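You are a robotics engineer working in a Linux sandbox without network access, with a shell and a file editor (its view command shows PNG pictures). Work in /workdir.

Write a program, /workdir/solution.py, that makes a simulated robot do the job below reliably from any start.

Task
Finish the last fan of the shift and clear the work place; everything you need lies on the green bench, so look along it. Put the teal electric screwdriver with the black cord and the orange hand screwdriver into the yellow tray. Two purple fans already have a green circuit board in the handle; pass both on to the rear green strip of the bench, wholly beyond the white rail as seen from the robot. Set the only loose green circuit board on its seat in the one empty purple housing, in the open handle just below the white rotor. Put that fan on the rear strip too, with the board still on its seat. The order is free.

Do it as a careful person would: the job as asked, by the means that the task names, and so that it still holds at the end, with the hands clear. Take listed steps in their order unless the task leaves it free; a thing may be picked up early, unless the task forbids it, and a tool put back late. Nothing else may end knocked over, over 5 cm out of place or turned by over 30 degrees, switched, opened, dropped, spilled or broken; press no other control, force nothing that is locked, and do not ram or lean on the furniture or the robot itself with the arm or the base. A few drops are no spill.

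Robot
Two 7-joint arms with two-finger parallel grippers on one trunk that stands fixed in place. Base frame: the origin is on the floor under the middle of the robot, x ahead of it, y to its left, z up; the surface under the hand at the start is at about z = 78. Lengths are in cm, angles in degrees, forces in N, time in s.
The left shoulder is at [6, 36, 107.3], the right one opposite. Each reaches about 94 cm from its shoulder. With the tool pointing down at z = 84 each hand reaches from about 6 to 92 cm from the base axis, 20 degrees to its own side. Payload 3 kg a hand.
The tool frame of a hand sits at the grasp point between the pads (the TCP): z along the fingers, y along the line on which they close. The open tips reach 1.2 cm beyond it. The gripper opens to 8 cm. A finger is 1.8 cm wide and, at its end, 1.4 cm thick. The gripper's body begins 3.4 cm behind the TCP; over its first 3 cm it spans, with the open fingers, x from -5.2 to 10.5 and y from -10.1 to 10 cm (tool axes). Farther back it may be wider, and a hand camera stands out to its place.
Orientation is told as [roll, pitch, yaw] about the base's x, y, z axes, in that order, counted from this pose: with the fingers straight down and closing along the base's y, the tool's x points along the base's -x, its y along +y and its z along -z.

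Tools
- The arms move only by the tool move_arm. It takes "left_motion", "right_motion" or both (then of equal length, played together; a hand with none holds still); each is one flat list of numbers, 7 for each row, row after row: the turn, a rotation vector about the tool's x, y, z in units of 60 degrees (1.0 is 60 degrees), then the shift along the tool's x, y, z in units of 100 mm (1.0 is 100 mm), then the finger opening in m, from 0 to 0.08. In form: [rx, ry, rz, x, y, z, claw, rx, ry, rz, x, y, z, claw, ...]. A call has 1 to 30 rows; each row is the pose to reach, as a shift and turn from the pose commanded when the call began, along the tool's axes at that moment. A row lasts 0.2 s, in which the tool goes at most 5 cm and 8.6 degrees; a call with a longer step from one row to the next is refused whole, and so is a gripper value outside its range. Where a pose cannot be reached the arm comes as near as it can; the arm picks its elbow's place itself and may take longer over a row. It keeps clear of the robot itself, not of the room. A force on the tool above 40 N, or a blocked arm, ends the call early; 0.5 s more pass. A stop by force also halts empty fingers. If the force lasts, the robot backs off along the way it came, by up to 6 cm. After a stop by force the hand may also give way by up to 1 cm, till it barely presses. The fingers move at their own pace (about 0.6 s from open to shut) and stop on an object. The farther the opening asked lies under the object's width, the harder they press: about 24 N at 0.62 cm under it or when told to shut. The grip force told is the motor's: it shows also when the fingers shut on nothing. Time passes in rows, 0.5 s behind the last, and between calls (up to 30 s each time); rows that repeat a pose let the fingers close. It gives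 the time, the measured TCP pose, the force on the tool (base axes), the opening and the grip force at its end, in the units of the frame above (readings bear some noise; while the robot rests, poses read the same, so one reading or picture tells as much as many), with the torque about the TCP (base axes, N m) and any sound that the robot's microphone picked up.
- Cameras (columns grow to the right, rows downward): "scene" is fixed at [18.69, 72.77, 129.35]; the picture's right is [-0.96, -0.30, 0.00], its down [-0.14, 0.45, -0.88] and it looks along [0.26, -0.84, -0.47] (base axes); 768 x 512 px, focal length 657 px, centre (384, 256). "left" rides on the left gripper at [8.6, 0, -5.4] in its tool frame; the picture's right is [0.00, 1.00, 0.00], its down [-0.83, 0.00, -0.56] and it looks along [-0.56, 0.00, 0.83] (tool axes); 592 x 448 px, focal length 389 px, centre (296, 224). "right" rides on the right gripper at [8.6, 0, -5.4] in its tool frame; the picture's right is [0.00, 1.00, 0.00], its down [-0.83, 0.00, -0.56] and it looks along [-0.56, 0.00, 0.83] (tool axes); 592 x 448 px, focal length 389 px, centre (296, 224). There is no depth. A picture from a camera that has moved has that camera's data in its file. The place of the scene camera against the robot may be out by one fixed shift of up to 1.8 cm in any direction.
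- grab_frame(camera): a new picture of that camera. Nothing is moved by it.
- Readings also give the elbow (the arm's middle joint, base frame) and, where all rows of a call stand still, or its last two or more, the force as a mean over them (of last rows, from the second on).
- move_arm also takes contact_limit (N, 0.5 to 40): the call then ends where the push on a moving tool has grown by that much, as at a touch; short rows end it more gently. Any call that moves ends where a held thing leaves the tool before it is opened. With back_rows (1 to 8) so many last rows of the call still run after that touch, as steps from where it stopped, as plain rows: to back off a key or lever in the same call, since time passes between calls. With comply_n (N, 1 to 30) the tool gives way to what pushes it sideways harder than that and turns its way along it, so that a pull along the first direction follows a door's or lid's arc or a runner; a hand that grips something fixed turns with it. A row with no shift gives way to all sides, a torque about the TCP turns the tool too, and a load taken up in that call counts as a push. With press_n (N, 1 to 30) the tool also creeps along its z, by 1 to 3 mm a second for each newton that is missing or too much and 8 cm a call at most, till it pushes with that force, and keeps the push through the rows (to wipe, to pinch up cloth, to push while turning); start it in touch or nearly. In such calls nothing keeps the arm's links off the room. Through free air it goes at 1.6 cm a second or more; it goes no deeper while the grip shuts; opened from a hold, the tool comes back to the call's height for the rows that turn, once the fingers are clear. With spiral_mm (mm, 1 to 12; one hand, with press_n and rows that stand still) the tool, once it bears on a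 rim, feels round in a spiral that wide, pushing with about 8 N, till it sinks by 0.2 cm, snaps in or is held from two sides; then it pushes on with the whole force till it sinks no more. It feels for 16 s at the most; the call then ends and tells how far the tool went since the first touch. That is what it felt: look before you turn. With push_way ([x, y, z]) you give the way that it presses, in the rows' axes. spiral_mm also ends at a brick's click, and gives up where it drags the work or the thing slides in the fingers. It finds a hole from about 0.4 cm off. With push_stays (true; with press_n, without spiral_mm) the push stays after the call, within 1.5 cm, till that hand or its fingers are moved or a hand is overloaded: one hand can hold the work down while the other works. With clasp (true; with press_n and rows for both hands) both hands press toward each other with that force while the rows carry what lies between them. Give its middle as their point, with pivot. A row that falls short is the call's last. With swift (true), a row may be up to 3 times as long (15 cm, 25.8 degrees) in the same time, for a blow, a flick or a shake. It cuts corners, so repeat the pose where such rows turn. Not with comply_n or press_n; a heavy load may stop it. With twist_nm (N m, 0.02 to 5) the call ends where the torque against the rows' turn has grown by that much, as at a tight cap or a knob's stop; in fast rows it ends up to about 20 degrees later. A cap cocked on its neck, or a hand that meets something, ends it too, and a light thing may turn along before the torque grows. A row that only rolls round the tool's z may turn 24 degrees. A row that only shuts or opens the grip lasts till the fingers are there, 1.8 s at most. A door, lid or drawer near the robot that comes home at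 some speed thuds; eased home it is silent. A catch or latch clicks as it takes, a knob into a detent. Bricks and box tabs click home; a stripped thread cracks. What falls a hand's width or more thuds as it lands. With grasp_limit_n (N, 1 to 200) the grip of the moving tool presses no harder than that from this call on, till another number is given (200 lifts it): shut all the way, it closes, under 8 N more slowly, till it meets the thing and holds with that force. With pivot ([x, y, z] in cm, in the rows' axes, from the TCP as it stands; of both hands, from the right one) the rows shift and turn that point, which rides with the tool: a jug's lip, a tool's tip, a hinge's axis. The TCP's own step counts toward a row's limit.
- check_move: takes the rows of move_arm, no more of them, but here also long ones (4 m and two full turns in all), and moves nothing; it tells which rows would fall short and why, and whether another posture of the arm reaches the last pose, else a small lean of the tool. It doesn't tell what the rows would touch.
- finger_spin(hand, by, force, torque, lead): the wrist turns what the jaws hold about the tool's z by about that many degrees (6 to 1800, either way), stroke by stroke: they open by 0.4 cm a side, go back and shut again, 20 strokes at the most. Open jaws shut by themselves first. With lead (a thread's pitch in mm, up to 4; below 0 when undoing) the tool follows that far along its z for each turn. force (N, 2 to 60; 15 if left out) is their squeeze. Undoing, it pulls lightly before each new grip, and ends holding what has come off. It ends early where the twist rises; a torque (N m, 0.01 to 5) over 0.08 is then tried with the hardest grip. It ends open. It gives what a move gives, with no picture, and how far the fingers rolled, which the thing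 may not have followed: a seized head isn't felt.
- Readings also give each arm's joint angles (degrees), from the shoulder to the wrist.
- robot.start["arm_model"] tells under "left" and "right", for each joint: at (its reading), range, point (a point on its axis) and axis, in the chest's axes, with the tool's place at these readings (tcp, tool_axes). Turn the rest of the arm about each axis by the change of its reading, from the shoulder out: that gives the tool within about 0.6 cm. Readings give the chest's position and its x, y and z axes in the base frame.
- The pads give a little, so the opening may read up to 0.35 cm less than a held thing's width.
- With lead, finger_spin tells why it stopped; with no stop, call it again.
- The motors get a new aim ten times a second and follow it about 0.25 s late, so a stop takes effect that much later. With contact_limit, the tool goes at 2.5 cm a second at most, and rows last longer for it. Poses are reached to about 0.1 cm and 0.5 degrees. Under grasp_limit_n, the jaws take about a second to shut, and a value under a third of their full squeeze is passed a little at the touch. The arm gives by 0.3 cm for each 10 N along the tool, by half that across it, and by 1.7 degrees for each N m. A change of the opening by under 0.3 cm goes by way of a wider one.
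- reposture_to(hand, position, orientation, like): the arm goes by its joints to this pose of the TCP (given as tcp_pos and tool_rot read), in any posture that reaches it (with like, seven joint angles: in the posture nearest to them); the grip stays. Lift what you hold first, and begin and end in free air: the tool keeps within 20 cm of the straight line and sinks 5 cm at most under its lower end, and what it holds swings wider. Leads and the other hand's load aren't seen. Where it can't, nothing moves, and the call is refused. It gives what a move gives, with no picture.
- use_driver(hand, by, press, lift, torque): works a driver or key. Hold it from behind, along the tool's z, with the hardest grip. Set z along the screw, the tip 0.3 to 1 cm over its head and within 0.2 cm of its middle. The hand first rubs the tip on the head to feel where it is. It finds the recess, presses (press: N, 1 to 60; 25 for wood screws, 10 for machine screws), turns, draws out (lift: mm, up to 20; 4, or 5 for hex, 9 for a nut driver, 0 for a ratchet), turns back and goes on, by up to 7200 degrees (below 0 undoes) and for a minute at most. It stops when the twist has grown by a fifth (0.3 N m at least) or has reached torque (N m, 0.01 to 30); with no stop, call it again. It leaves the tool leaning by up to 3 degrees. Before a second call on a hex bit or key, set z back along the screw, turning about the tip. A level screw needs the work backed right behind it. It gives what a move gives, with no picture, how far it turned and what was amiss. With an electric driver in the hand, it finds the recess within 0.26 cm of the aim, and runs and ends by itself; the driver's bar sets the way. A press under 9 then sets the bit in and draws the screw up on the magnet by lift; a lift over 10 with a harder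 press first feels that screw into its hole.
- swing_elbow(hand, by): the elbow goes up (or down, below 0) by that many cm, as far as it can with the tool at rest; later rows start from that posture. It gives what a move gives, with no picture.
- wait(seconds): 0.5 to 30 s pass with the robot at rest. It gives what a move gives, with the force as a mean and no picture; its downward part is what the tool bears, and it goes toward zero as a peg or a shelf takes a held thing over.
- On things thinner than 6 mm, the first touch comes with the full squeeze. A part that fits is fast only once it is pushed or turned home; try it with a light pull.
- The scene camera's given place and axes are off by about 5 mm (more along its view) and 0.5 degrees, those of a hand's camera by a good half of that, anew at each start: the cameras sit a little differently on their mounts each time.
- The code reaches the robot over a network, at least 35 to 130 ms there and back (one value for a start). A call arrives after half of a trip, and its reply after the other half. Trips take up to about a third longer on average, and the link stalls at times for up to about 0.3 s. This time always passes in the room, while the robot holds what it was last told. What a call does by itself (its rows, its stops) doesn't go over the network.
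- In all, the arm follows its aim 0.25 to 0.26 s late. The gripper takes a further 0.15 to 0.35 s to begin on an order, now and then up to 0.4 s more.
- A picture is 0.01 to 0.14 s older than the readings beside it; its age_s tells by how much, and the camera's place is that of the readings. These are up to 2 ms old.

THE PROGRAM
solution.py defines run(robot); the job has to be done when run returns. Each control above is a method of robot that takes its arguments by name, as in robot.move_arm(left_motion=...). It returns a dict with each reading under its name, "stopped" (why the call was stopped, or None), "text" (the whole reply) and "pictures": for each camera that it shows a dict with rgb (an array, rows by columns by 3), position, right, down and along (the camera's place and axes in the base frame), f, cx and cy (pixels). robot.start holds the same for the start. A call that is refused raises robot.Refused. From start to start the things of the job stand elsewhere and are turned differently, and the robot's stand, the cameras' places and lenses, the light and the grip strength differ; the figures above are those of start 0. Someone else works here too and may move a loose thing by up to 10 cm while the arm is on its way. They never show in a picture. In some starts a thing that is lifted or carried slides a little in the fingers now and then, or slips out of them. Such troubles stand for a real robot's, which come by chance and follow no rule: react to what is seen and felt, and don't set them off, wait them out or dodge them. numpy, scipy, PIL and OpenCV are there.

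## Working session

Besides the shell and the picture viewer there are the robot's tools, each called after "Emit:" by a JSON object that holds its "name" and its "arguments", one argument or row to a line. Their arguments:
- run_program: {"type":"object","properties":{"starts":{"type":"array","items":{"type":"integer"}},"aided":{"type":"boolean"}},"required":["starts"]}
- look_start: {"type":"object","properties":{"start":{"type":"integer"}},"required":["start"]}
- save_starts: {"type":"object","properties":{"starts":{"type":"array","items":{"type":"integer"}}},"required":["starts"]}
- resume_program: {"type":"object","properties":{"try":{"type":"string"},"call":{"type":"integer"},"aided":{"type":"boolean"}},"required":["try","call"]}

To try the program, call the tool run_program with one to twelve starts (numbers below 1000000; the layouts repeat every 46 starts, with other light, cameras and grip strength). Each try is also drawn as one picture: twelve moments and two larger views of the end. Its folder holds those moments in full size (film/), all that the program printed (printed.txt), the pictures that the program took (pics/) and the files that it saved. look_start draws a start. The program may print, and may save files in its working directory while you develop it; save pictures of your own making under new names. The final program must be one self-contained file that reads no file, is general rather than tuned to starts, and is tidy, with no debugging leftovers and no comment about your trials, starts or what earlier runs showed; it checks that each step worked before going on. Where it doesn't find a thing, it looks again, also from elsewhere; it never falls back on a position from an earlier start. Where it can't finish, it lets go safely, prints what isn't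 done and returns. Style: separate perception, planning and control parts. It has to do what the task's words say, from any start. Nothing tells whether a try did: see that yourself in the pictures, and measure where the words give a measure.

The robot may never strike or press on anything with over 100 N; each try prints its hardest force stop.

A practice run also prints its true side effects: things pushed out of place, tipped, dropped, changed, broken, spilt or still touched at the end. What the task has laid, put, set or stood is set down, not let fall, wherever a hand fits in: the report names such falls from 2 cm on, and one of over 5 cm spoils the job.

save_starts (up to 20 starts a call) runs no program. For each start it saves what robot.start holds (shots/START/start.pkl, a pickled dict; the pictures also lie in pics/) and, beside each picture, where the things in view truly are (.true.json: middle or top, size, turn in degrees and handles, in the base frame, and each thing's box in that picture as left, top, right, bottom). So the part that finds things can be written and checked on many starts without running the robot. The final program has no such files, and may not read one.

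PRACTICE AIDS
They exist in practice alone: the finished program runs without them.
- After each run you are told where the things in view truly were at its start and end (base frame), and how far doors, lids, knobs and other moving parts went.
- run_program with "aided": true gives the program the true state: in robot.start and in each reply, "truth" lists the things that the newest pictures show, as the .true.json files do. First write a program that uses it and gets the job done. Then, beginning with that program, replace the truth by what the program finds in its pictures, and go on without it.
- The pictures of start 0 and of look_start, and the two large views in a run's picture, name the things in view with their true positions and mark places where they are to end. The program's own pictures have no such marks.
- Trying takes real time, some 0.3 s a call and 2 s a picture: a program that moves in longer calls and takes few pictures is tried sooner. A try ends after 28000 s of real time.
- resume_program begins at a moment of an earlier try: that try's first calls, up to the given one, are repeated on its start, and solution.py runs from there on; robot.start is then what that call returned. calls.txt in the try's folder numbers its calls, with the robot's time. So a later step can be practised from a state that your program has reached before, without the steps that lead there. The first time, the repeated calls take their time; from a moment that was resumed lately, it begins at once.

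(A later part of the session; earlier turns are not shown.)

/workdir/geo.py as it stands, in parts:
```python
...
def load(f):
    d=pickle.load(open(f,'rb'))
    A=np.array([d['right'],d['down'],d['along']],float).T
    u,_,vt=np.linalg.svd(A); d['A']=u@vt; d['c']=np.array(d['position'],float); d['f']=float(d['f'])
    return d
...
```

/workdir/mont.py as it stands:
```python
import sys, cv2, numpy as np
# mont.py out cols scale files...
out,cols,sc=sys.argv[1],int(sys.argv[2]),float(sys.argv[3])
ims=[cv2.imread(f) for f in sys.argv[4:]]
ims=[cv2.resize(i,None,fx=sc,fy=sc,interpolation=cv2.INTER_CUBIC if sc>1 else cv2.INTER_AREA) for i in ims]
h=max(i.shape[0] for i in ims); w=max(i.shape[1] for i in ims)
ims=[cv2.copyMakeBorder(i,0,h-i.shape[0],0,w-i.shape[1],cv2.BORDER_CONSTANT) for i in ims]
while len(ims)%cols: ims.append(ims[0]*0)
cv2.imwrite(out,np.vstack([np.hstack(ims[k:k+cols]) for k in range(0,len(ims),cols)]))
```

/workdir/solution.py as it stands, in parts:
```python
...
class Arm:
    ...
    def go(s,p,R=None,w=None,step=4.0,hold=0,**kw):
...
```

```bash
mkdir -p /workdir/src; cd /workdir; cat > k1.py <<'EOF'
import pickle, numpy as np
from scipy.spatial.transform import Rotation as Rot
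s=pickle.load(open('shots/1/start.pkl','rb'))
R0=np.diag([-1.,1,-1])
def ori(y,p=0,r=0): return Rot.from_euler('xyz',[r,p,y],degrees=True).as_matrix()@R0
class K:
    def __init__(k,side):
        m=s['arm_model'][side]; k.at=np.array(m['at']); k.rng=np.array(m['range']); k.pt=np.array(m['point'])+s['chest position']; k.ax=np.array(m['axis']); k.tcp=np.array(m['tcp'])+s['chest position']; k.R=np.array(m['tool_axes']).T; k.sg=1 if side=='right' else -1
    def fk(k,q):
        Rs=Rot.from_rotvec(k.ax*np.radians(q-k.at)[:,None]).as_matrix(); R=np.eye(3); t=np.zeros(3); P=[];A=[]
        for i in range(7):
            P.append(R@k.pt[i]+t); A.append(R@k.ax[i])
            t=t+R@(k.pt[i]-Rs[i]@k.pt[i]); R=R@Rs[i]
        return R@k.tcp+t,R@k.R,np.array(P),np.array(A)
    def ik(k,p,yaw,pitch=0,roll=0):
        az=np.degrees(np.arctan2(p[1]-k.pt[0][1],p[0]-k.pt[0][0])); R=ori(yaw,pitch,roll)
        q=np.array([az*k.sg,10,0,115,0,75,(az-yaw)*k.sg])
        for it in range(60):
            pp,RR,P,A=k.fk(q); e=np.r_[(p-pp)/30,Rot.from_matrix(R@RR.T).as_rotvec()]
            J=np.vstack([np.cross(A,pp-P).T/30,A.T]); J[:,2]=0
            d=J.T@np.linalg.solve(J@J.T+1e-3*np.eye(6),e); q=q+np.degrees(d)*min(1,.4/abs(d).max())
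            if np.linalg.norm(e)<1e-3: break
        return q.round(0),round(np.linalg.norm(p-pp),2),it
k=K('right')
for p in [(29.7,-26,80),(29.7,-26,86),(29.7,-26,92),(24.7,-21,80),(24.7,-21,90),(24.7,-11,80),(26,7,82),(80,-36,81),(84,-36,81),(86,-36,81)]:
    for o in [(97,0,0),(97,20,0),(97,0,20),(97,0,-20),(0,0,0),(0,-15,0)]:
        print(p,o,*k.ik(np.array(p,float),*o))
EOF
python k1.py
```

```text
(29.7, -26, 80) (97, 0, 0) [ 23.  -0.   0. 179.  -0.   1. -74.] 0.0 5
(29.7, -26, 80) (97, 20, 0) [ 24.   0.   0. 171. -53.  24. -22.] 0.0 6
(29.7, -26, 80) (97, 0, 20) [ 22.   2.   0. 168.  10.  30. -85.] 0.0 5
(29.7, -26, 80) (97, 0, -20) [ 34.  16.   0. 185.  14. -40. -76.] 0.03 8
(29.7, -26, 80) (0, 0, 0) [ 23.  -0.   0. 179.  -0.   1.  23.] 0.0 5
(29.7, -26, 80) (0, -15, 0) [ 36.  10.   0. 184.  20. -27.  17.] 0.0 9
(29.7, -26, 86) (97, 0, 0) [ 23. -22.   0. 182.  -0.  21. -74.] 0.01 4
(29.7, -26, 86) (97, 20, 0) [ 29. -18.   0. 175. -33.  35. -39.] 0.0 5
(29.7, -26, 86) (97, 0, 20) [ 21. -13.   0. 169.   7.  44. -82.] 0.0 4
(29.7, -26, 86) (97, 0, -20) [   5.  -14.    0.  174. -119.   -1.   27.] 0.02 10
(29.7, -26, 86) (0, 0, 0) [ 23. -22.   0. 182.  -0.  21.  23.] 0.01 4
(29.7, -26, 86) (0, -15, 0) [  7. -20.   0. 184. -61.   2.  68.] 0.01 8
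(29.7, -26, 92) (97, 0, 0) [ 23. -40.   0. 180.  -0.  40. -74.] 0.0 5
(29.7, -26, 92) (97, 20, 0) [ 32. -33.   0. 174. -24.  50. -48.] 0.02 4
(29.7, -26, 92) (97, 0, 20) [ 20. -25.   0. 167.   5.  58. -80.] 0.0 4
(29.7, -26, 92) (97, 0, -20) [ 22. -53.   0. 193. -15.  21. -62.] 0.0 6
(29.7, -26, 92) (0, 0, 0) [ 23. -40.   0. 180.  -0.  40.  23.] 0.0 5
(29.7, -26, 92) (0, -15, 0) [ 24. -50.   0. 189. -13.  27.  35.] 0.01 5
(24.7, -21, 80) (97, 0, 0) [ 39.  -2.   0. 182.  -0.  -0. -58.] 0.01 5
(24.7, -21, 80) (97, 20, 0) [ 40.  -1.   0. 173. -41.  26. -17.] 0.01 5
(24.7, -21, 80) (97, 0, 20) [ 37.  -1.   0. 171.  21.  28. -80.] 0.0 5
(24.7, -21, 80) (97, 0, -20) [  32.    1.    0.  170. -137.   12.   70.] 0.0 11
(24.7, -21, 80) (0, 0, 0) [ 39.  -2.   0. 182.  -0.  -0.  39.] 0.01 5
(24.7, -21, 80) (0, -15, 0) [  27.    2.    0.  169. -124.    8.  150.] 0.0 10
(24.7, -21, 90) (97, 0, 0) [ 39. -41.   0. 184.  -0.  36. -58.] 0.0 5
(24.7, -21, 90) (97, 20, 0) [ 47. -30.   0. 175. -20.  50. -35.] 0.01 4
(24.7, -21, 90) (97, 0, 20) [ 34. -26.   0. 172.  11.  53. -72.] 0.0 4
(24.7, -21, 90) (97, 0, -20) [ 38. -51.   0. 194. -28.  22. -34.] 0.0 6
(24.7, -21, 90) (0, 0, 0) [ 39. -41.   0. 184.  -0.  36.  39.] 0.0 5
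(24.7, -21, 90) (0, -15, 0) [ 40. -48.   0. 191. -22.  27.  59.] 0.0 6
(24.7, -11, 80) (97, 0, 0) [ 53.   4.   0. 170.  -0.   5. -44.] 0.0 5
(24.7, -11, 80) (97, 20, 0) [ 56.   7.   0. 160. -26.  31. -17.] 0.01 4
(24.7, -11, 80) (97, 0, 20) [ 51.   7.   0. 160.  27.  31. -72.] 0.02 4
(24.7, -11, 80) (97, 0, -20) [  46.    6.    0.  162. -107.   13.   55.] 0.02 8
(24.7, -11, 80) (0, 0, 0) [ 53.   4.   0. 170.  -0.   5.  53.] 0.0 5
(24.7, -11, 80) (0, -15, 0) [ 44.   6.   0. 163. -91.  10. 134.] 0.0 8
(26, 7, 82) (97, 0, 0) [ 65.  16.   0. 142.   0.  22. -32.] 0.0 4
(26, 7, 82) (97, 20, 0) [ 68.  22.   0. 129. -13.  48. -19.] 0.0 3
(26, 7, 82) (97, 0, 20) [ 61.  20.   0. 133.  25.  42. -56.] 0.0 4
(26, 7, 82) (97, 0, -20) [ 64.  16.   0. 142. -59.  19.  23.] 0.0 6
(26, 7, 82) (0, 0, 0) [ 65.  16.   0. 142.   0.  22.  65.] 0.0 4
(26, 7, 82) (0, -15, 0) [ 64.  16.   0. 142. -43.  20. 105.] 0.0 5
(80, -36, 81) (97, 0, 0) [  0.  53.   0.  76.   0.  51. -97.] 0.0 4
(80, -36, 81) (97, 20, 0) [  4.  53.   0.  77. -26.  52. -77.] 0.0 4
(80, -36, 81) (97, 0, 20) [  1.  77.   0.  29.  -2.  94. -96.] 1.35 59
(80, -36, 81) (97, 0, -20) [   0.   47.    0.   95.    8.   18. -104.] 0.0 5
(80, -36, 81) (0, 0, 0) [ 0. 53.  0. 76.  0. 51.  0.] 0.0 4
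(80, -36, 81) (0, -15, 0) [ 0. 48.  0. 92. -0. 26.  0.] 0.0 4
(84, -36, 81) (97, 0, 0) [  0.  63.   0.  57.   0.  59. -97.] 0.0 5
(84, -36, 81) (97, 20, 0) [  4.  63.   0.  59. -23.  59. -81.] 0.03 4
(84, -36, 81) (97, 0, 20) [  1.  87.   0.  11.  -2. 101. -96.] 4.79 59
(84, -36, 81) (97, 0, -20) [  -0.   53.    0.   83.    6.   24. -102.] 0.02 4
(84, -36, 81) (0, 0, 0) [ 0. 63.  0. 57.  0. 59.  0.] 0.0 5
(84, -36, 81) (0, -15, 0) [ 0. 54.  0. 79.  0. 32.  0.] 0.0 4
(86, -36, 81) (97, 0, 0) [  0.  72.   0.  40.   0.  67. -97.] 0.0 6
(86, -36, 81) (97, 20, 0) [  4.  71.   0.  45. -22.  65. -83.] 0.01 5
(86, -36, 81) (97, 0, 20) [  1.  79.   0.  26.  -2.  92. -96.] 6.48 59
(86, -36, 81) (97, 0, -20) [  -0.   57.    0.   76.    5.   27. -101.] 0.02 4
(86, -36, 81) (0, 0, 0) [ 0. 72.  0. 40.  0. 67.  0.] 0.0 6
(86, -36, 81) (0, -15, 0) [ 0. 59.  0. 71.  0. 36.  0.] 0.01 4
```

```bash
cd /workdir; cat > src/a_head.py <<'EOF'
"""Finish the last fan and clear the bench.

Lengths are in cm and angles in degrees, in the robot's base frame unless a name says otherwise.
The parts: geometry, models of the things, perception, planning, control, and the job itself.
"""
from dataclasses import dataclass, field, replace

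import cv2
import numpy as np
from scipy import ndimage
from scipy.optimize import least_squares
from scipy.spatial.transform import Rotation

# ----------------------------------------------------------------------------------------------
# Geometry
# ----------------------------------------------------------------------------------------------

BENCH_Z = 78.0
UP = np.array([0.0, 0.0, 1.0])
TOOL_DOWN = np.diag([-1.0, 1.0, -1.0])
CAMERA_OFFSET = np.array([8.6, 0.0, -5.4])
CAMERA_AXIS = np.array([-0.5616, 0.0, 0.8274])
CAMERA_LEAN = 34.17
TIP_LENGTH = 1.2


def wrap(angle):
    return (angle + 180.0) % 360.0 - 180.0


def heading(yaw):
    return np.array([np.cos(np.radians(yaw)), np.sin(np.radians(yaw)), 0.0])


@dataclass(frozen=True)
class Pose:
    """A frame: its origin, and its turn as yaw about z after pitch about y after roll about x."""
    pos: np.ndarray
    yaw: float = 0.0
    pitch: float = 0.0
    roll: float = 0.0

    @staticmethod
    def of(pos, rot):
        roll, pitch, yaw = Rotation.from_matrix(rot).as_euler("xyz", degrees=True)
        return Pose(np.array(pos, float), yaw, pitch, roll)

    @property
    def rot(self):
        return Rotation.from_euler("xyz", [self.roll, self.pitch, self.yaw], degrees=True).as_matrix()

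    @property
    def tool_axes(self):
        return self.rot @ TOOL_DOWN

    @property
    def tilt(self):
        return float(np.degrees(np.arccos(np.clip(self.rot[2, 2], -1.0, 1.0))))

    def world(self, points):
        return np.asarray(points, float) @ self.rot.T + self.pos

    def local(self, points):
        return (np.asarray(points, float) - self.pos) @ self.rot

    def __matmul__(self, other):
        return Pose.of(self.world(other.pos), self.rot @ other.rot)

    def inverse(self):
        return Pose.of(self.local(np.zeros(3)), self.rot.T)

    def shifted(self, shift):
        return replace(self, pos=self.pos + shift)

    def raised(self, height):
        return self.shifted(UP * height)

    def at_height(self, z):
        return self.raised(z - self.pos[2])


def pose(x, y, z, yaw=0.0, pitch=0.0, roll=0.0):
    return Pose(np.array([x, y, z], float), yaw, pitch, roll)

EOF
cat > src/d_plan.py <<'EOF'

# ----------------------------------------------------------------------------------------------
# Planning
# ----------------------------------------------------------------------------------------------

class Kinematics:
    """One arm's reach, with its elbow up."""
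    MARGINS = np.array([10.0, 10.0, 10.0, 6.0, 10.0, 10.0, 10.0])
    LEAST_ELBOW_BEND = 45.0

    def __init__(self, start, side):
        model = start["arm_model"][side]
        chest, axes = np.array(start["chest position"], float), np.array(start["chest axes"], float)
        self.sense = 1.0 if side == "right" else -1.0
        self.zero = np.array(model["at"], float)
        self.limits = np.array(model["range"], float)
        self.points = np.array(model["point"]) @ axes + chest
        self.axes = np.array(model["axis"]) @ axes
        self.tcp = np.array(model["tcp"]) @ axes + chest
        self.tool_axes = (np.array(model["tool_axes"]) @ axes).T
        self.shoulder = self.points[0]

    def forward(self, joints):
        """The tool's place and axes, and its Jacobian with lengths in units of 30 cm."""
        turns = Rotation.from_rotvec(self.axes * (joints - self.zero)[:, None], degrees=True).as_matrix()
        rot, shift, points, axes = np.eye(3), np.zeros(3), [], []
        for point, axis, turn in zip(self.points, self.axes, turns):
            points.append(rot @ point + shift)
            axes.append(rot @ axis)
            shift = shift + rot @ (point - turn @ point)
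            rot = rot @ turn
        tcp, axes = rot @ self.tcp + shift, np.array(axes)
        return tcp, rot @ self.tool_axes, np.vstack([np.cross(axes, tcp - points).T / 30.0, axes.T])

    def azimuth(self, pos):
        return np.degrees(np.arctan2(pos[1] - self.shoulder[1], pos[0] - self.shoulder[0]))

    def unwound(self, tool):
        """The same pose, with its yaw counted the way round that the last joint can go."""
        middle = self.azimuth(tool.pos) - self.sense * self.limits[6].mean()
        return replace(tool, yaw=middle + wrap(tool.yaw - middle))

    def inverse(self, tool):
        azimuth, axes = self.azimuth(tool.pos), tool.tool_axes
        last = self.sense * (azimuth - self.unwound(tool).yaw)
        joints = np.array([self.sense * azimuth, 10.0, 0.0, 115.0, 0.0, 75.0, last])
        for _ in range(25):
            tcp, rot, jacobian = self.forward(joints)
            error = np.r_[(tool.pos - tcp) / 30.0, Rotation.from_matrix(axes @ rot.T).as_rotvec()]
            if np.linalg.norm(error) < 2e-3:
                return joints
            jacobian[:, 2] = 0.0
            step = jacobian.T @ np.linalg.solve(jacobian @ jacobian.T + 1e-3 * np.eye(6), error)
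            joints = joints + np.degrees(step) * min(1.0, 0.4 / np.abs(step).max())
        return None

    def slack(self, *tools):
        """The least room, in degrees, that any joint has left at these poses; below 0 if out of reach."""
        least = np.inf
        for tool in tools:
            joints = self.inverse(tool)
            if joints is None:
                return -90.0
            room = np.minimum(joints - self.limits[:, 0], self.limits[:, 1] - joints) - self.MARGINS
            least = min(least, room.min(), joints[3] - self.LEAST_ELBOW_BEND)
            if least < 0:
                break
        return least


def viewpoint(target, distance, yaw, slant=0.0):
    """The tool pose whose camera looks at a point, slant degrees off the vertical."""
    tool = pose(0, 0, 0, yaw, CAMERA_LEAN - slant)
    return tool.shifted(np.asarray(target) - tool.tool_axes @ (CAMERA_OFFSET + CAMERA_AXIS * distance))

EOF
cat > src/e_control.py <<'EOF'

# ----------------------------------------------------------------------------------------------
# Control
# ----------------------------------------------------------------------------------------------

class Trouble(Exception):
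    """A step did not go as planned."""


class Slipped(Trouble):
    """The held thing left the fingers."""


class Arm:
    """Moves one hand, and keeps track of where it was told to be and where it is."""

    def __init__(self, robot, side):
        self.robot, self.side = robot, side
        self.kinematics = Kinematics(robot.start, side)
        self.mount = np.zeros(6)
        self.opening = 8.0
        self.read(robot.start)
        self.aim = self.tool

    def read(self, reply):
        roll, pitch, yaw = reply[f"{self.side}_tool_rot"]
        self.tool = pose(*reply[f"{self.side}_tcp_pos"], yaw, pitch, roll)
        self.width = reply[f"{self.side}_gripper_width"]
        self.force = np.array(reply[f"{self.side}_wrist_force"], float)
        self.joints = np.array(reply[f"{self.side}_joint angles"], float)
        return reply

    def picture(self):
        reply = self.read(self.robot.grab_frame(camera=self.side))
        return View(reply["pictures"][self.side], self.mount, self.width)

    def play(self, poses, **limits):
        """Run through up to 30 poses; gives why the call was stopped, or None."""
        axes, rows = self.aim.tool_axes, []
        for tool in poses:
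            turn = Rotation.from_matrix(axes.T @ tool.tool_axes).as_rotvec(degrees=True)
            rows += [*(turn / 60.0), *((tool.pos - self.aim.pos) @ axes / 10.0), self.opening / 100.0]
        reply = self.read(self.robot.move_arm(**{f"{self.side}_motion": [float(v) for v in rows]}, **limits))
        self.aim = poses[-1]
        if reply["stopped"] or np.linalg.norm(self.aim.pos - self.tool.pos) > 1.0:
            self.aim = self.tool
        return reply["stopped"]

    def leg(self, start, goal, step, turn):
        """Evenly spaced poses from one pose to another, turning the way that the wrist allows."""
        start, goal = self.kinematics.unwound(start), self.kinematics.unwound(goal)
        first = np.array([*start.pos, start.yaw, start.pitch, start.roll])
        change = np.array([*goal.pos, goal.yaw, goal.pitch, goal.roll]) - first
        count = int(max(np.linalg.norm(change[:3]) / step, np.linalg.norm(change[3:]) / turn)) + 1
        return [pose(*(first + change * k / count)) for k in range(1, count + 1)]

    def move(self, *goals, step=4.0, turn=7.5, **limits):
        """Go through the goals in straight lines."""
        poses = []
        for goal in goals:
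            poses += self.leg(poses[-1] if poses else self.aim, goal, step, turn)
        for first in range(0, len(poses), 22):
            stopped = self.play(poses[first:first + 22], **limits)
            if stopped:
                raise Trouble(stopped)
        if np.linalg.norm(self.tool.pos - goals[-1].pos) > 1.0:
            raise Trouble("fell short")

    def fingers(self, opening, force=200):
        self.opening = opening
        self.play([self.aim] * 3, grasp_limit_n=force)

EOF
cat > dev_collect.py <<'EOF'
import pickle
class View:
    def __init__(s,p,m,w): s.p=p; s.w=w
def snap(arm,name):
    r=arm.read(arm.robot.grab_frame(camera=arm.side)); p=r['pictures'][arm.side]
    d={k:np.array(p[k]) for k in ['rgb','position','right','down','along','f','cx','cy']}
    d.update(truth=r.get('truth'),side=arm.side,width=arm.width,tool=[*arm.tool.pos,arm.tool.yaw,arm.tool.pitch,arm.tool.roll],joints=arm.joints)
    pickle.dump(d,open(name+'.pkl','wb'))
    for o in r.get('truth') or []: TR[o['name']]=o
    q=arm.kinematics.inverse(arm.tool)
    LOG.write(f"{name} {arm.side} {np.round(d['tool'],0)} q {arm.joints} ik {None if q is None else q.round(0)}\n"); LOG.flush()
TR={}
def run(robot):
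    global LOG; LOG=open('log.txt','w')
    arms={s:Arm(robot,s) for s in ('left','right')}
    L,R=arms['left'],arms['right']
    park={'left':pose(42,58,112),'right':pose(42,-58,112)}
    L.move(park['left'])
    for y in (-42,-10):
        R.move(pose(40,y,116,0,20)); snap(R,f'survey{y}')
    R.move(park['right'])
    for y in (44,16):
        L.move(pose(40,y,116,0,20)); snap(L,f'survey{y}')
    def looks(arm,name,target,views):
        for k,(dist,yaw,slant) in enumerate(views):
            for dy in (0,20,-20,40,-40,60,-60,90,-90,130,-130):
                v=viewpoint(target,dist,yaw+dy,slant)
                if arm.kinematics.slack(v)>0:
                    if k==0: arm.move(arm.aim.at_height(max(arm.aim.pos[2],94)),v.at_height(max(v.pos[2],94)))
                    arm.move(v); snap(arm,f'{name}_{arm.side[0]}{k}'); break
    for arm in (L,R):
        o=TR['current fan housing']; F=pose(*o['centre'][:2],78,o['yaw'])
        looks(arm,'fan',F.world([0,-0.5,3]),[(16,F.yaw+180,0),(16,F.yaw+90,25),(16,F.yaw,0),(16,F.yaw-90,25)])
        o=TR['circuit board']
        looks(arm,'board',o['centre'],[(18,o['yaw']+180,0),(18,o['yaw']+90,20)])
        o=TR['hand screwdriver']
        looks(arm,'hand',o['centre'],[(26,o['yaw']+90,0)])
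        o=TR['electric screwdriver']
        looks(arm,'electric',o['centre'],[(26,o['yaw'],0)])
        if arm is L:
            o=TR['right finished fan housing']; F=pose(*o['centre'][:2],78.8,o['yaw'])
            looks(arm,'done',F.world([0,-0.5,3]),[(20,F.yaw+90,10)])
        else:
            looks(arm,'tray',TR['yellow tray']['centre'],[(38,0,0)])
        arm.move(arm.aim.at_height(max(arm.aim.pos[2],100)),park[arm.side])
EOF
cat src/a_head.py src/d_plan.py src/e_control.py dev_collect.py > solution.py; python -c "import solution"
```

```text
(no output)
```

Emit:
{"name": "run_program", "arguments": {
  "starts": [1],
  "aided": true
}}

```text
start 1: the program crashed; ended at 5 s after 3 calls; force stops 0; side effects: none; picture: runs/010_start1/film.png
truly, at the start (base frame, cm): electric screwdriver middle [29.7, -26.0, 79.9], turned 7.0 degrees; yellow tray middle [50.8, -39.7, 80.0], turned -91.0 degrees; hand screwdriver middle [28.2, 21.5, 79.5], turned -91.0 degrees; right finished fan housing middle [63.0, 18.7, 81.3], turned -93.0 degrees; rear bench strip top [84.0, 1.0, 78.0], turned -90.0 degrees; left finished fan housing middle [63.0, 28.0, 81.3], turned -96.0 degrees; circuit board middle [43.3, 8.2, 78.4], turned -77.0 degrees; current fan board seat top [42.7, -0.5, 80.8], turned 83.0 degrees; current fan housing middle [42.0, -0.8, 80.5], turned 83.0 degrees; wide display plug middle [58.3, 18.7, 81.6], turned 57.0 degrees; display lead middle [61.3, 18.0, 82.4]; motor lead middle [62.2, 20.5, 82.6]; screw tray middle [43.2, -14.9, 79.5], turned -100.0 degrees; narrow motor plug middle [60.6, 21.5, 81.5], turned -93.0 degrees; fitted circuit board middle [62.3, 18.5, 82.1], turned -93.0 degrees; wide display plug middle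 [60.3, 25.6, 81.5], turned -96.0 degrees
truly, at the end (base frame, cm): electric screwdriver middle [29.7, -26.0, 79.9], turned 7.0 degrees; yellow tray middle [50.8, -39.7, 80.0], turned -91.0 degrees; hand screwdriver middle [28.2, 21.5, 79.5], turned -91.0 degrees; right finished fan housing middle [63.0, 18.7, 81.3], turned -93.0 degrees; rear bench strip top [84.0, 1.0, 78.0], turned -90.0 degrees; left finished fan housing middle [63.0, 28.0, 81.3], turned -96.0 degrees; circuit board middle [43.3, 8.2, 78.4], turned -77.0 degrees; current fan board seat top [42.7, -0.5, 80.8], turned 83.0 degrees; current fan housing middle [42.0, -0.8, 80.5], turned 83.0 degrees; direction switch middle [32.9, -27.9, 79.9], slid to 0.0 (shut 0.0, open 1.4); start lever middle [27.0, -23.5, 79.9], turned to -0.0 degrees (shut 0.0, open 8.0); screwdriver cord middle [38.7, -63.8, 78.5]; screwdriver plug middle [57.6, -71.0, 86.5], turned -90.0 degrees
truly, parts that move: current fan rotor turns from 0 (shut) to 360 (open) degrees: 0 at the start, 0 to 0 on the way, 0 at the end; torque ring turns from 0 (shut) to 180 (open) degrees: 45 at the start, 45 to 45 on the way, 45 at the end; start lever turns from 0 (shut) to 8 (open) degrees: -0 at the start, -0 to -0 on the way, -0 at the end; direction switch slides from 0 (shut) to 14 (open) mm: 0 at the start, 0 to 0 on the way, 0 at the end
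Traceback (most recent call last):
  File "solution.py", line 251, in run
    R.move(pose(40,y,116,0,20)); snap(R,f'survey{y}')
                                 ~~~~^^^^^^^^^^^^^^^^
  File "solution.py", line 236, in snap
    r=arm.read(arm.robot.grab_frame(camera=arm.side)); p=r['pictures'][arm.side]
  File "solution.py", line 185, in read
    roll, pitch, yaw = reply[f"{self.side}_tool_rot"]
                       ~~~~~^^^^^^^^^^^^^^^^^^^^^^^^^
KeyError: 'right_tool_rot'
```

```bash
cd /workdir; D=runs/010_start1; cat $D/log.txt; python mont.py v/a.png 5 0.55 $D/pics/*_left.png $D/pics/*_right.png
```

```text
(no output)
```

View /workdir/v/a.png

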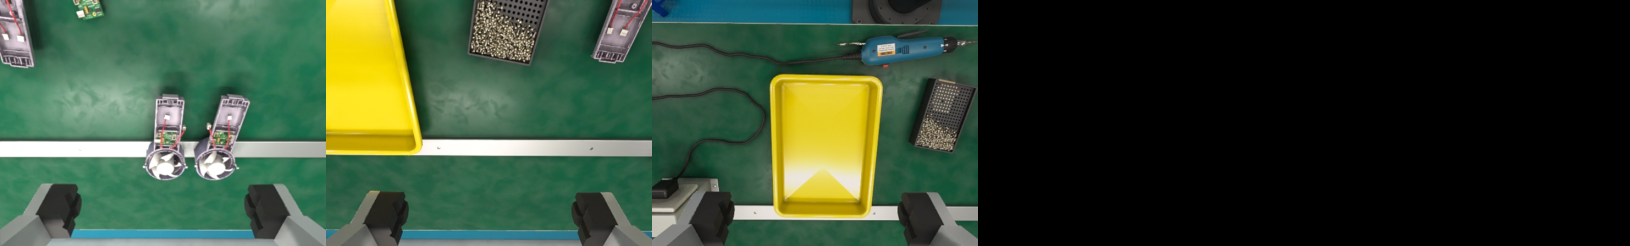

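```bash
cd /workdir; sed -i 's/reply = self.read(self.robot.grab_frame(camera=self.side))/reply = self.robot.grab_frame(camera=self.side)/' src/e_control.py; sed -i 's/r=arm.read(arm.robot.grab_frame(camera=arm.side))/r=arm.robot.grab_frame(camera=arm.side)/' dev_collect.py; cat src/a_head.py src/d_plan.py src/e_control.py dev_collect.py > solution.py
```

```text
(no output)
```

Emit:
{"name": "run_program", "arguments": {
  "starts": [1],
  "aided": true
}}

```text
start 1: the program ran to its end; ended at 103 s after 60 calls; force stops 0; side effects: none; picture: runs/011_start1/film.png
truly, at the start (base frame, cm): electric screwdriver middle [29.7, -26.0, 79.9], turned 7.0 degrees; yellow tray middle [50.8, -39.7, 80.0], turned -91.0 degrees; hand screwdriver middle [28.2, 21.5, 79.5], turned -91.0 degrees; right finished fan housing middle [63.0, 18.7, 81.3], turned -93.0 degrees; rear bench strip top [84.0, 1.0, 78.0], turned -90.0 degrees; left finished fan housing middle [63.0, 28.0, 81.3], turned -96.0 degrees; circuit board middle [43.3, 8.2, 78.4], turned -77.0 degrees; current fan board seat top [42.7, -0.5, 80.8], turned 83.0 degrees; current fan housing middle [42.0, -0.8, 80.5], turned 83.0 degrees; wide display plug middle [58.3, 18.7, 81.6], turned 57.0 degrees; display lead middle [61.3, 18.0, 82.4]; motor lead middle [62.2, 20.5, 82.6]; screw tray middle [43.2, -14.9, 79.5], turned -100.0 degrees; narrow motor plug middle [60.6, 21.5, 81.5], turned -93.0 degrees; fitted circuit board middle [62.3, 18.5, 82.1], turned -93.0 degrees; wide display plug middle [60.3, 25.6, 81.5], turned -96.0 degrees
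truly, at the end (base frame, cm): electric screwdriver middle [29.7, -26.0, 79.9], turned 7.0 degrees; yellow tray middle [50.8, -39.7, 80.0], turned -91.0 degrees; hand screwdriver middle [28.2, 21.5, 79.5], turned -91.0 degrees; right finished fan housing middle [63.0, 18.7, 81.3], turned -93.0 degrees; left finished fan housing middle [63.0, 28.0, 81.3], turned -96.0 degrees; circuit board middle [43.3, 8.2, 78.4], turned -77.0 degrees; current fan board seat top [42.7, -0.5, 80.8], turned 83.0 degrees; current fan housing middle [42.0, -0.8, 80.5], turned 83.0 degrees; screwdriver plug middle [57.6, -71.0, 86.5], turned -90.0 degrees; screwdriver cord middle [38.7, -63.8, 78.5]
truly, parts that move: current fan rotor turns from 0 (shut) to 360 (open) degrees: 0 at the start, 0 to 0 on the way, 0 at the end; torque ring turns from 0 (shut) to 180 (open) degrees: 45 at the start, 45 to 45 on the way, 45 at the end; start lever turns from 0 (shut) to 8 (open) degrees: -0 at the start, -0 to -0 on the way, -0 at the end; direction switch slides from 0 (shut) to 14 (open) mm: 0 at the start, 0 to 0 on the way, 0 at the end; screwdriver bit turns from 0 (shut) to 360 (open) degrees: -0 at the start, -0 to -0 on the way, -0 at the end; voltage knob turns from 0 (shut) to 240 (open) degrees: 0 at the start, 0 to 0 on the way, 0 at the end; tester switch turns from 0 (shut) to 24 (open) degrees: -0 at the start, -0 to -0 on the way, -0 at the end; right finished fan rotor turns from 0 (shut) to 360 (open) degrees: -0 at the start, -0 to -0 on the way, -0 at the end
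```

```bash
cd /workdir; D=runs/011_start1; cat $D/log.txt; python mont.py v/a.png 6 0.5 $D/pics/*_left.png $D/pics/*_right.png
```

```text
survey-42 right [ 40. -42. 116.   0.  20.   0.] q [  5.2 -26.1 -11.  128.9  -6.2  96.5  -3.7] ik [ -8. -26.   0. 129.  -3.  96.  -8.]
survey-10 right [ 40. -10. 116.   0.  20.  -0.] q [ 18.5 -13.2  12.7 118.   12.7  92.6  28.9] ik [ 33. -13.   0. 118.  10.  92.  31.]
survey44 left [ 40.  44. 116.  -0.  20.   0.] q [  0.  -25.1  -9.2 128.2  -6.5  96.3  -7.3] ik [-11. -25.   0. 128.  -4.  96. -11.]
survey16 left [ 40.  16. 116.   0.  20.   0.] q [ 12.3 -18.6  12.  122.5  11.2  94.2  22. ] ik [ 26. -18.   0. 123.   8.  94.  25.]
fan_l0 left [ 42.  -5.  88. -97.  34.  -0.] q [ 33.6  31.5  24.7 106.1 -34.   77.4 -21.6] ik [ 56.  29.   0. 107. -23.  73. -29.]
fan_l1 left [ 42.  -1.  89. 173.   9.   0.] q [   4.4   12.8   40.1  138.8  -30.7   27.2 -116.8] ik [  46.    9.    0.  140.  -14.   24. -129.]
fan_l2 left [43.  3. 88. 83. 34. -0.] q [ 15.3  10.   23.6 142.   69.7  26.4  57.6] ik [ 39.   9.   0. 142.  73.  30.  56.]
fan_l3 left [43. -1. 89. -7.  9.  0.] q [2.400e+01 1.620e+01 1.950e+01 1.268e+02 1.000e-01 4.530e+01 3.600e+01] ik [ 43.  15.   0. 127.   8.  46.  31.]
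board_l0 left [44. 12. 87. 83. 34.  0.] q [ 14.2   5.9  12.4 147.3  67.3  33.8  49.4] ik [ 27.   6.   0. 147.  68.  35.  49.]
board_l1 left [44.  8. 88. 13. 14.  0.] q [ 20.6  10.1  12.6 136.   11.3  44.5  37.3] ik [ 33.  10.   0. 136.  14.  45.  35.]
hand_l0 left [32. 21. 96. -1. 34.  0.] q [ 15.3 -13.3   6.6 148.9  12.9  77.3  13.7] ik [ 22. -13.   0. 149.  12.  77.  15.]
electric_l0 left [ 34. -25.  97.   7.  34.  -0.] q [41.1 38.5 22.1 82.1 18.1 76.  60.6] ik [57. 37.  0. 81. 31. 80. 54.]
done_l0 left [64. 19. 93. -3. 24.  0.] q [10.3 33.7  5.8 88.7  2.  81.5 12.2] ik [15. 34.  0. 89.  5. 82. 10.]
fan_r0 right [ 43.  -5.  88. -77.  34.  -0.] q [ 20.9   9.1  14.  141.6  63.9  33.2  55.1] ik [ 35.   9.   0. 141.  66.  35.  54.]
fan_r1 right [ 42.  -1.  89. 173.   9.   0.] q [  17.7    9.5   26.7  140.1  -25.5   27.8 -106.9] ik [  45.    8.    0.  141.  -17.   26. -113.]
fan_r2 right [43.  3. 88. 83. 34. -0.] q [ 38.5  31.3  15.6 104.  -24.2  78.4 -16.8] ik [ 52.  30.   0. 104. -17.  76. -22.]
fan_r3 right [43. -1. 89. -7.  9.  0.] q [ 32.2  13.2   9.3 130.3   7.   43.   43. ] ik [ 42.  13.   0. 130.  10.  43.  41.]
board_r0 right [ 42.  12.  87. 103.  34.  -0.] q [ 46.6  39.6  16.4  91.3 -32.5  80.8 -26.8] ik [ 60.  38.   0.  92. -23.  77. -32.]
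board_r1 right [44.  8. 88. 13. 14.  0.] q [ 36.9  26.9  11.3 109.8   3.5  55.3  32.4] ik [ 47.  26.   0. 110.  10.  56.  28.]
hand_r0 right [32. 21. 96. -1. 34.  0.] q [42.2 32.7 18.6 90.9 19.9 76.3 52.7] ik [57. 32.  0. 90. 29. 79. 47.]
electric_r0 right [ 34. -25.  97.   7.  34.  -0.] q [ 15.5 -13.6   1.9 148.6   6.2  78.7   7.2] ik [ 17. -14.   0. 149.   6.  79.   8.]
tray_r0 right [ 55. -40. 109.   0.  34.   0.] q [  4.3  12.   -8.4  98.6  -0.8 103.7  -4.4] ik [ -3.  12.   0.  99.  -2. 104.  -3.]
```

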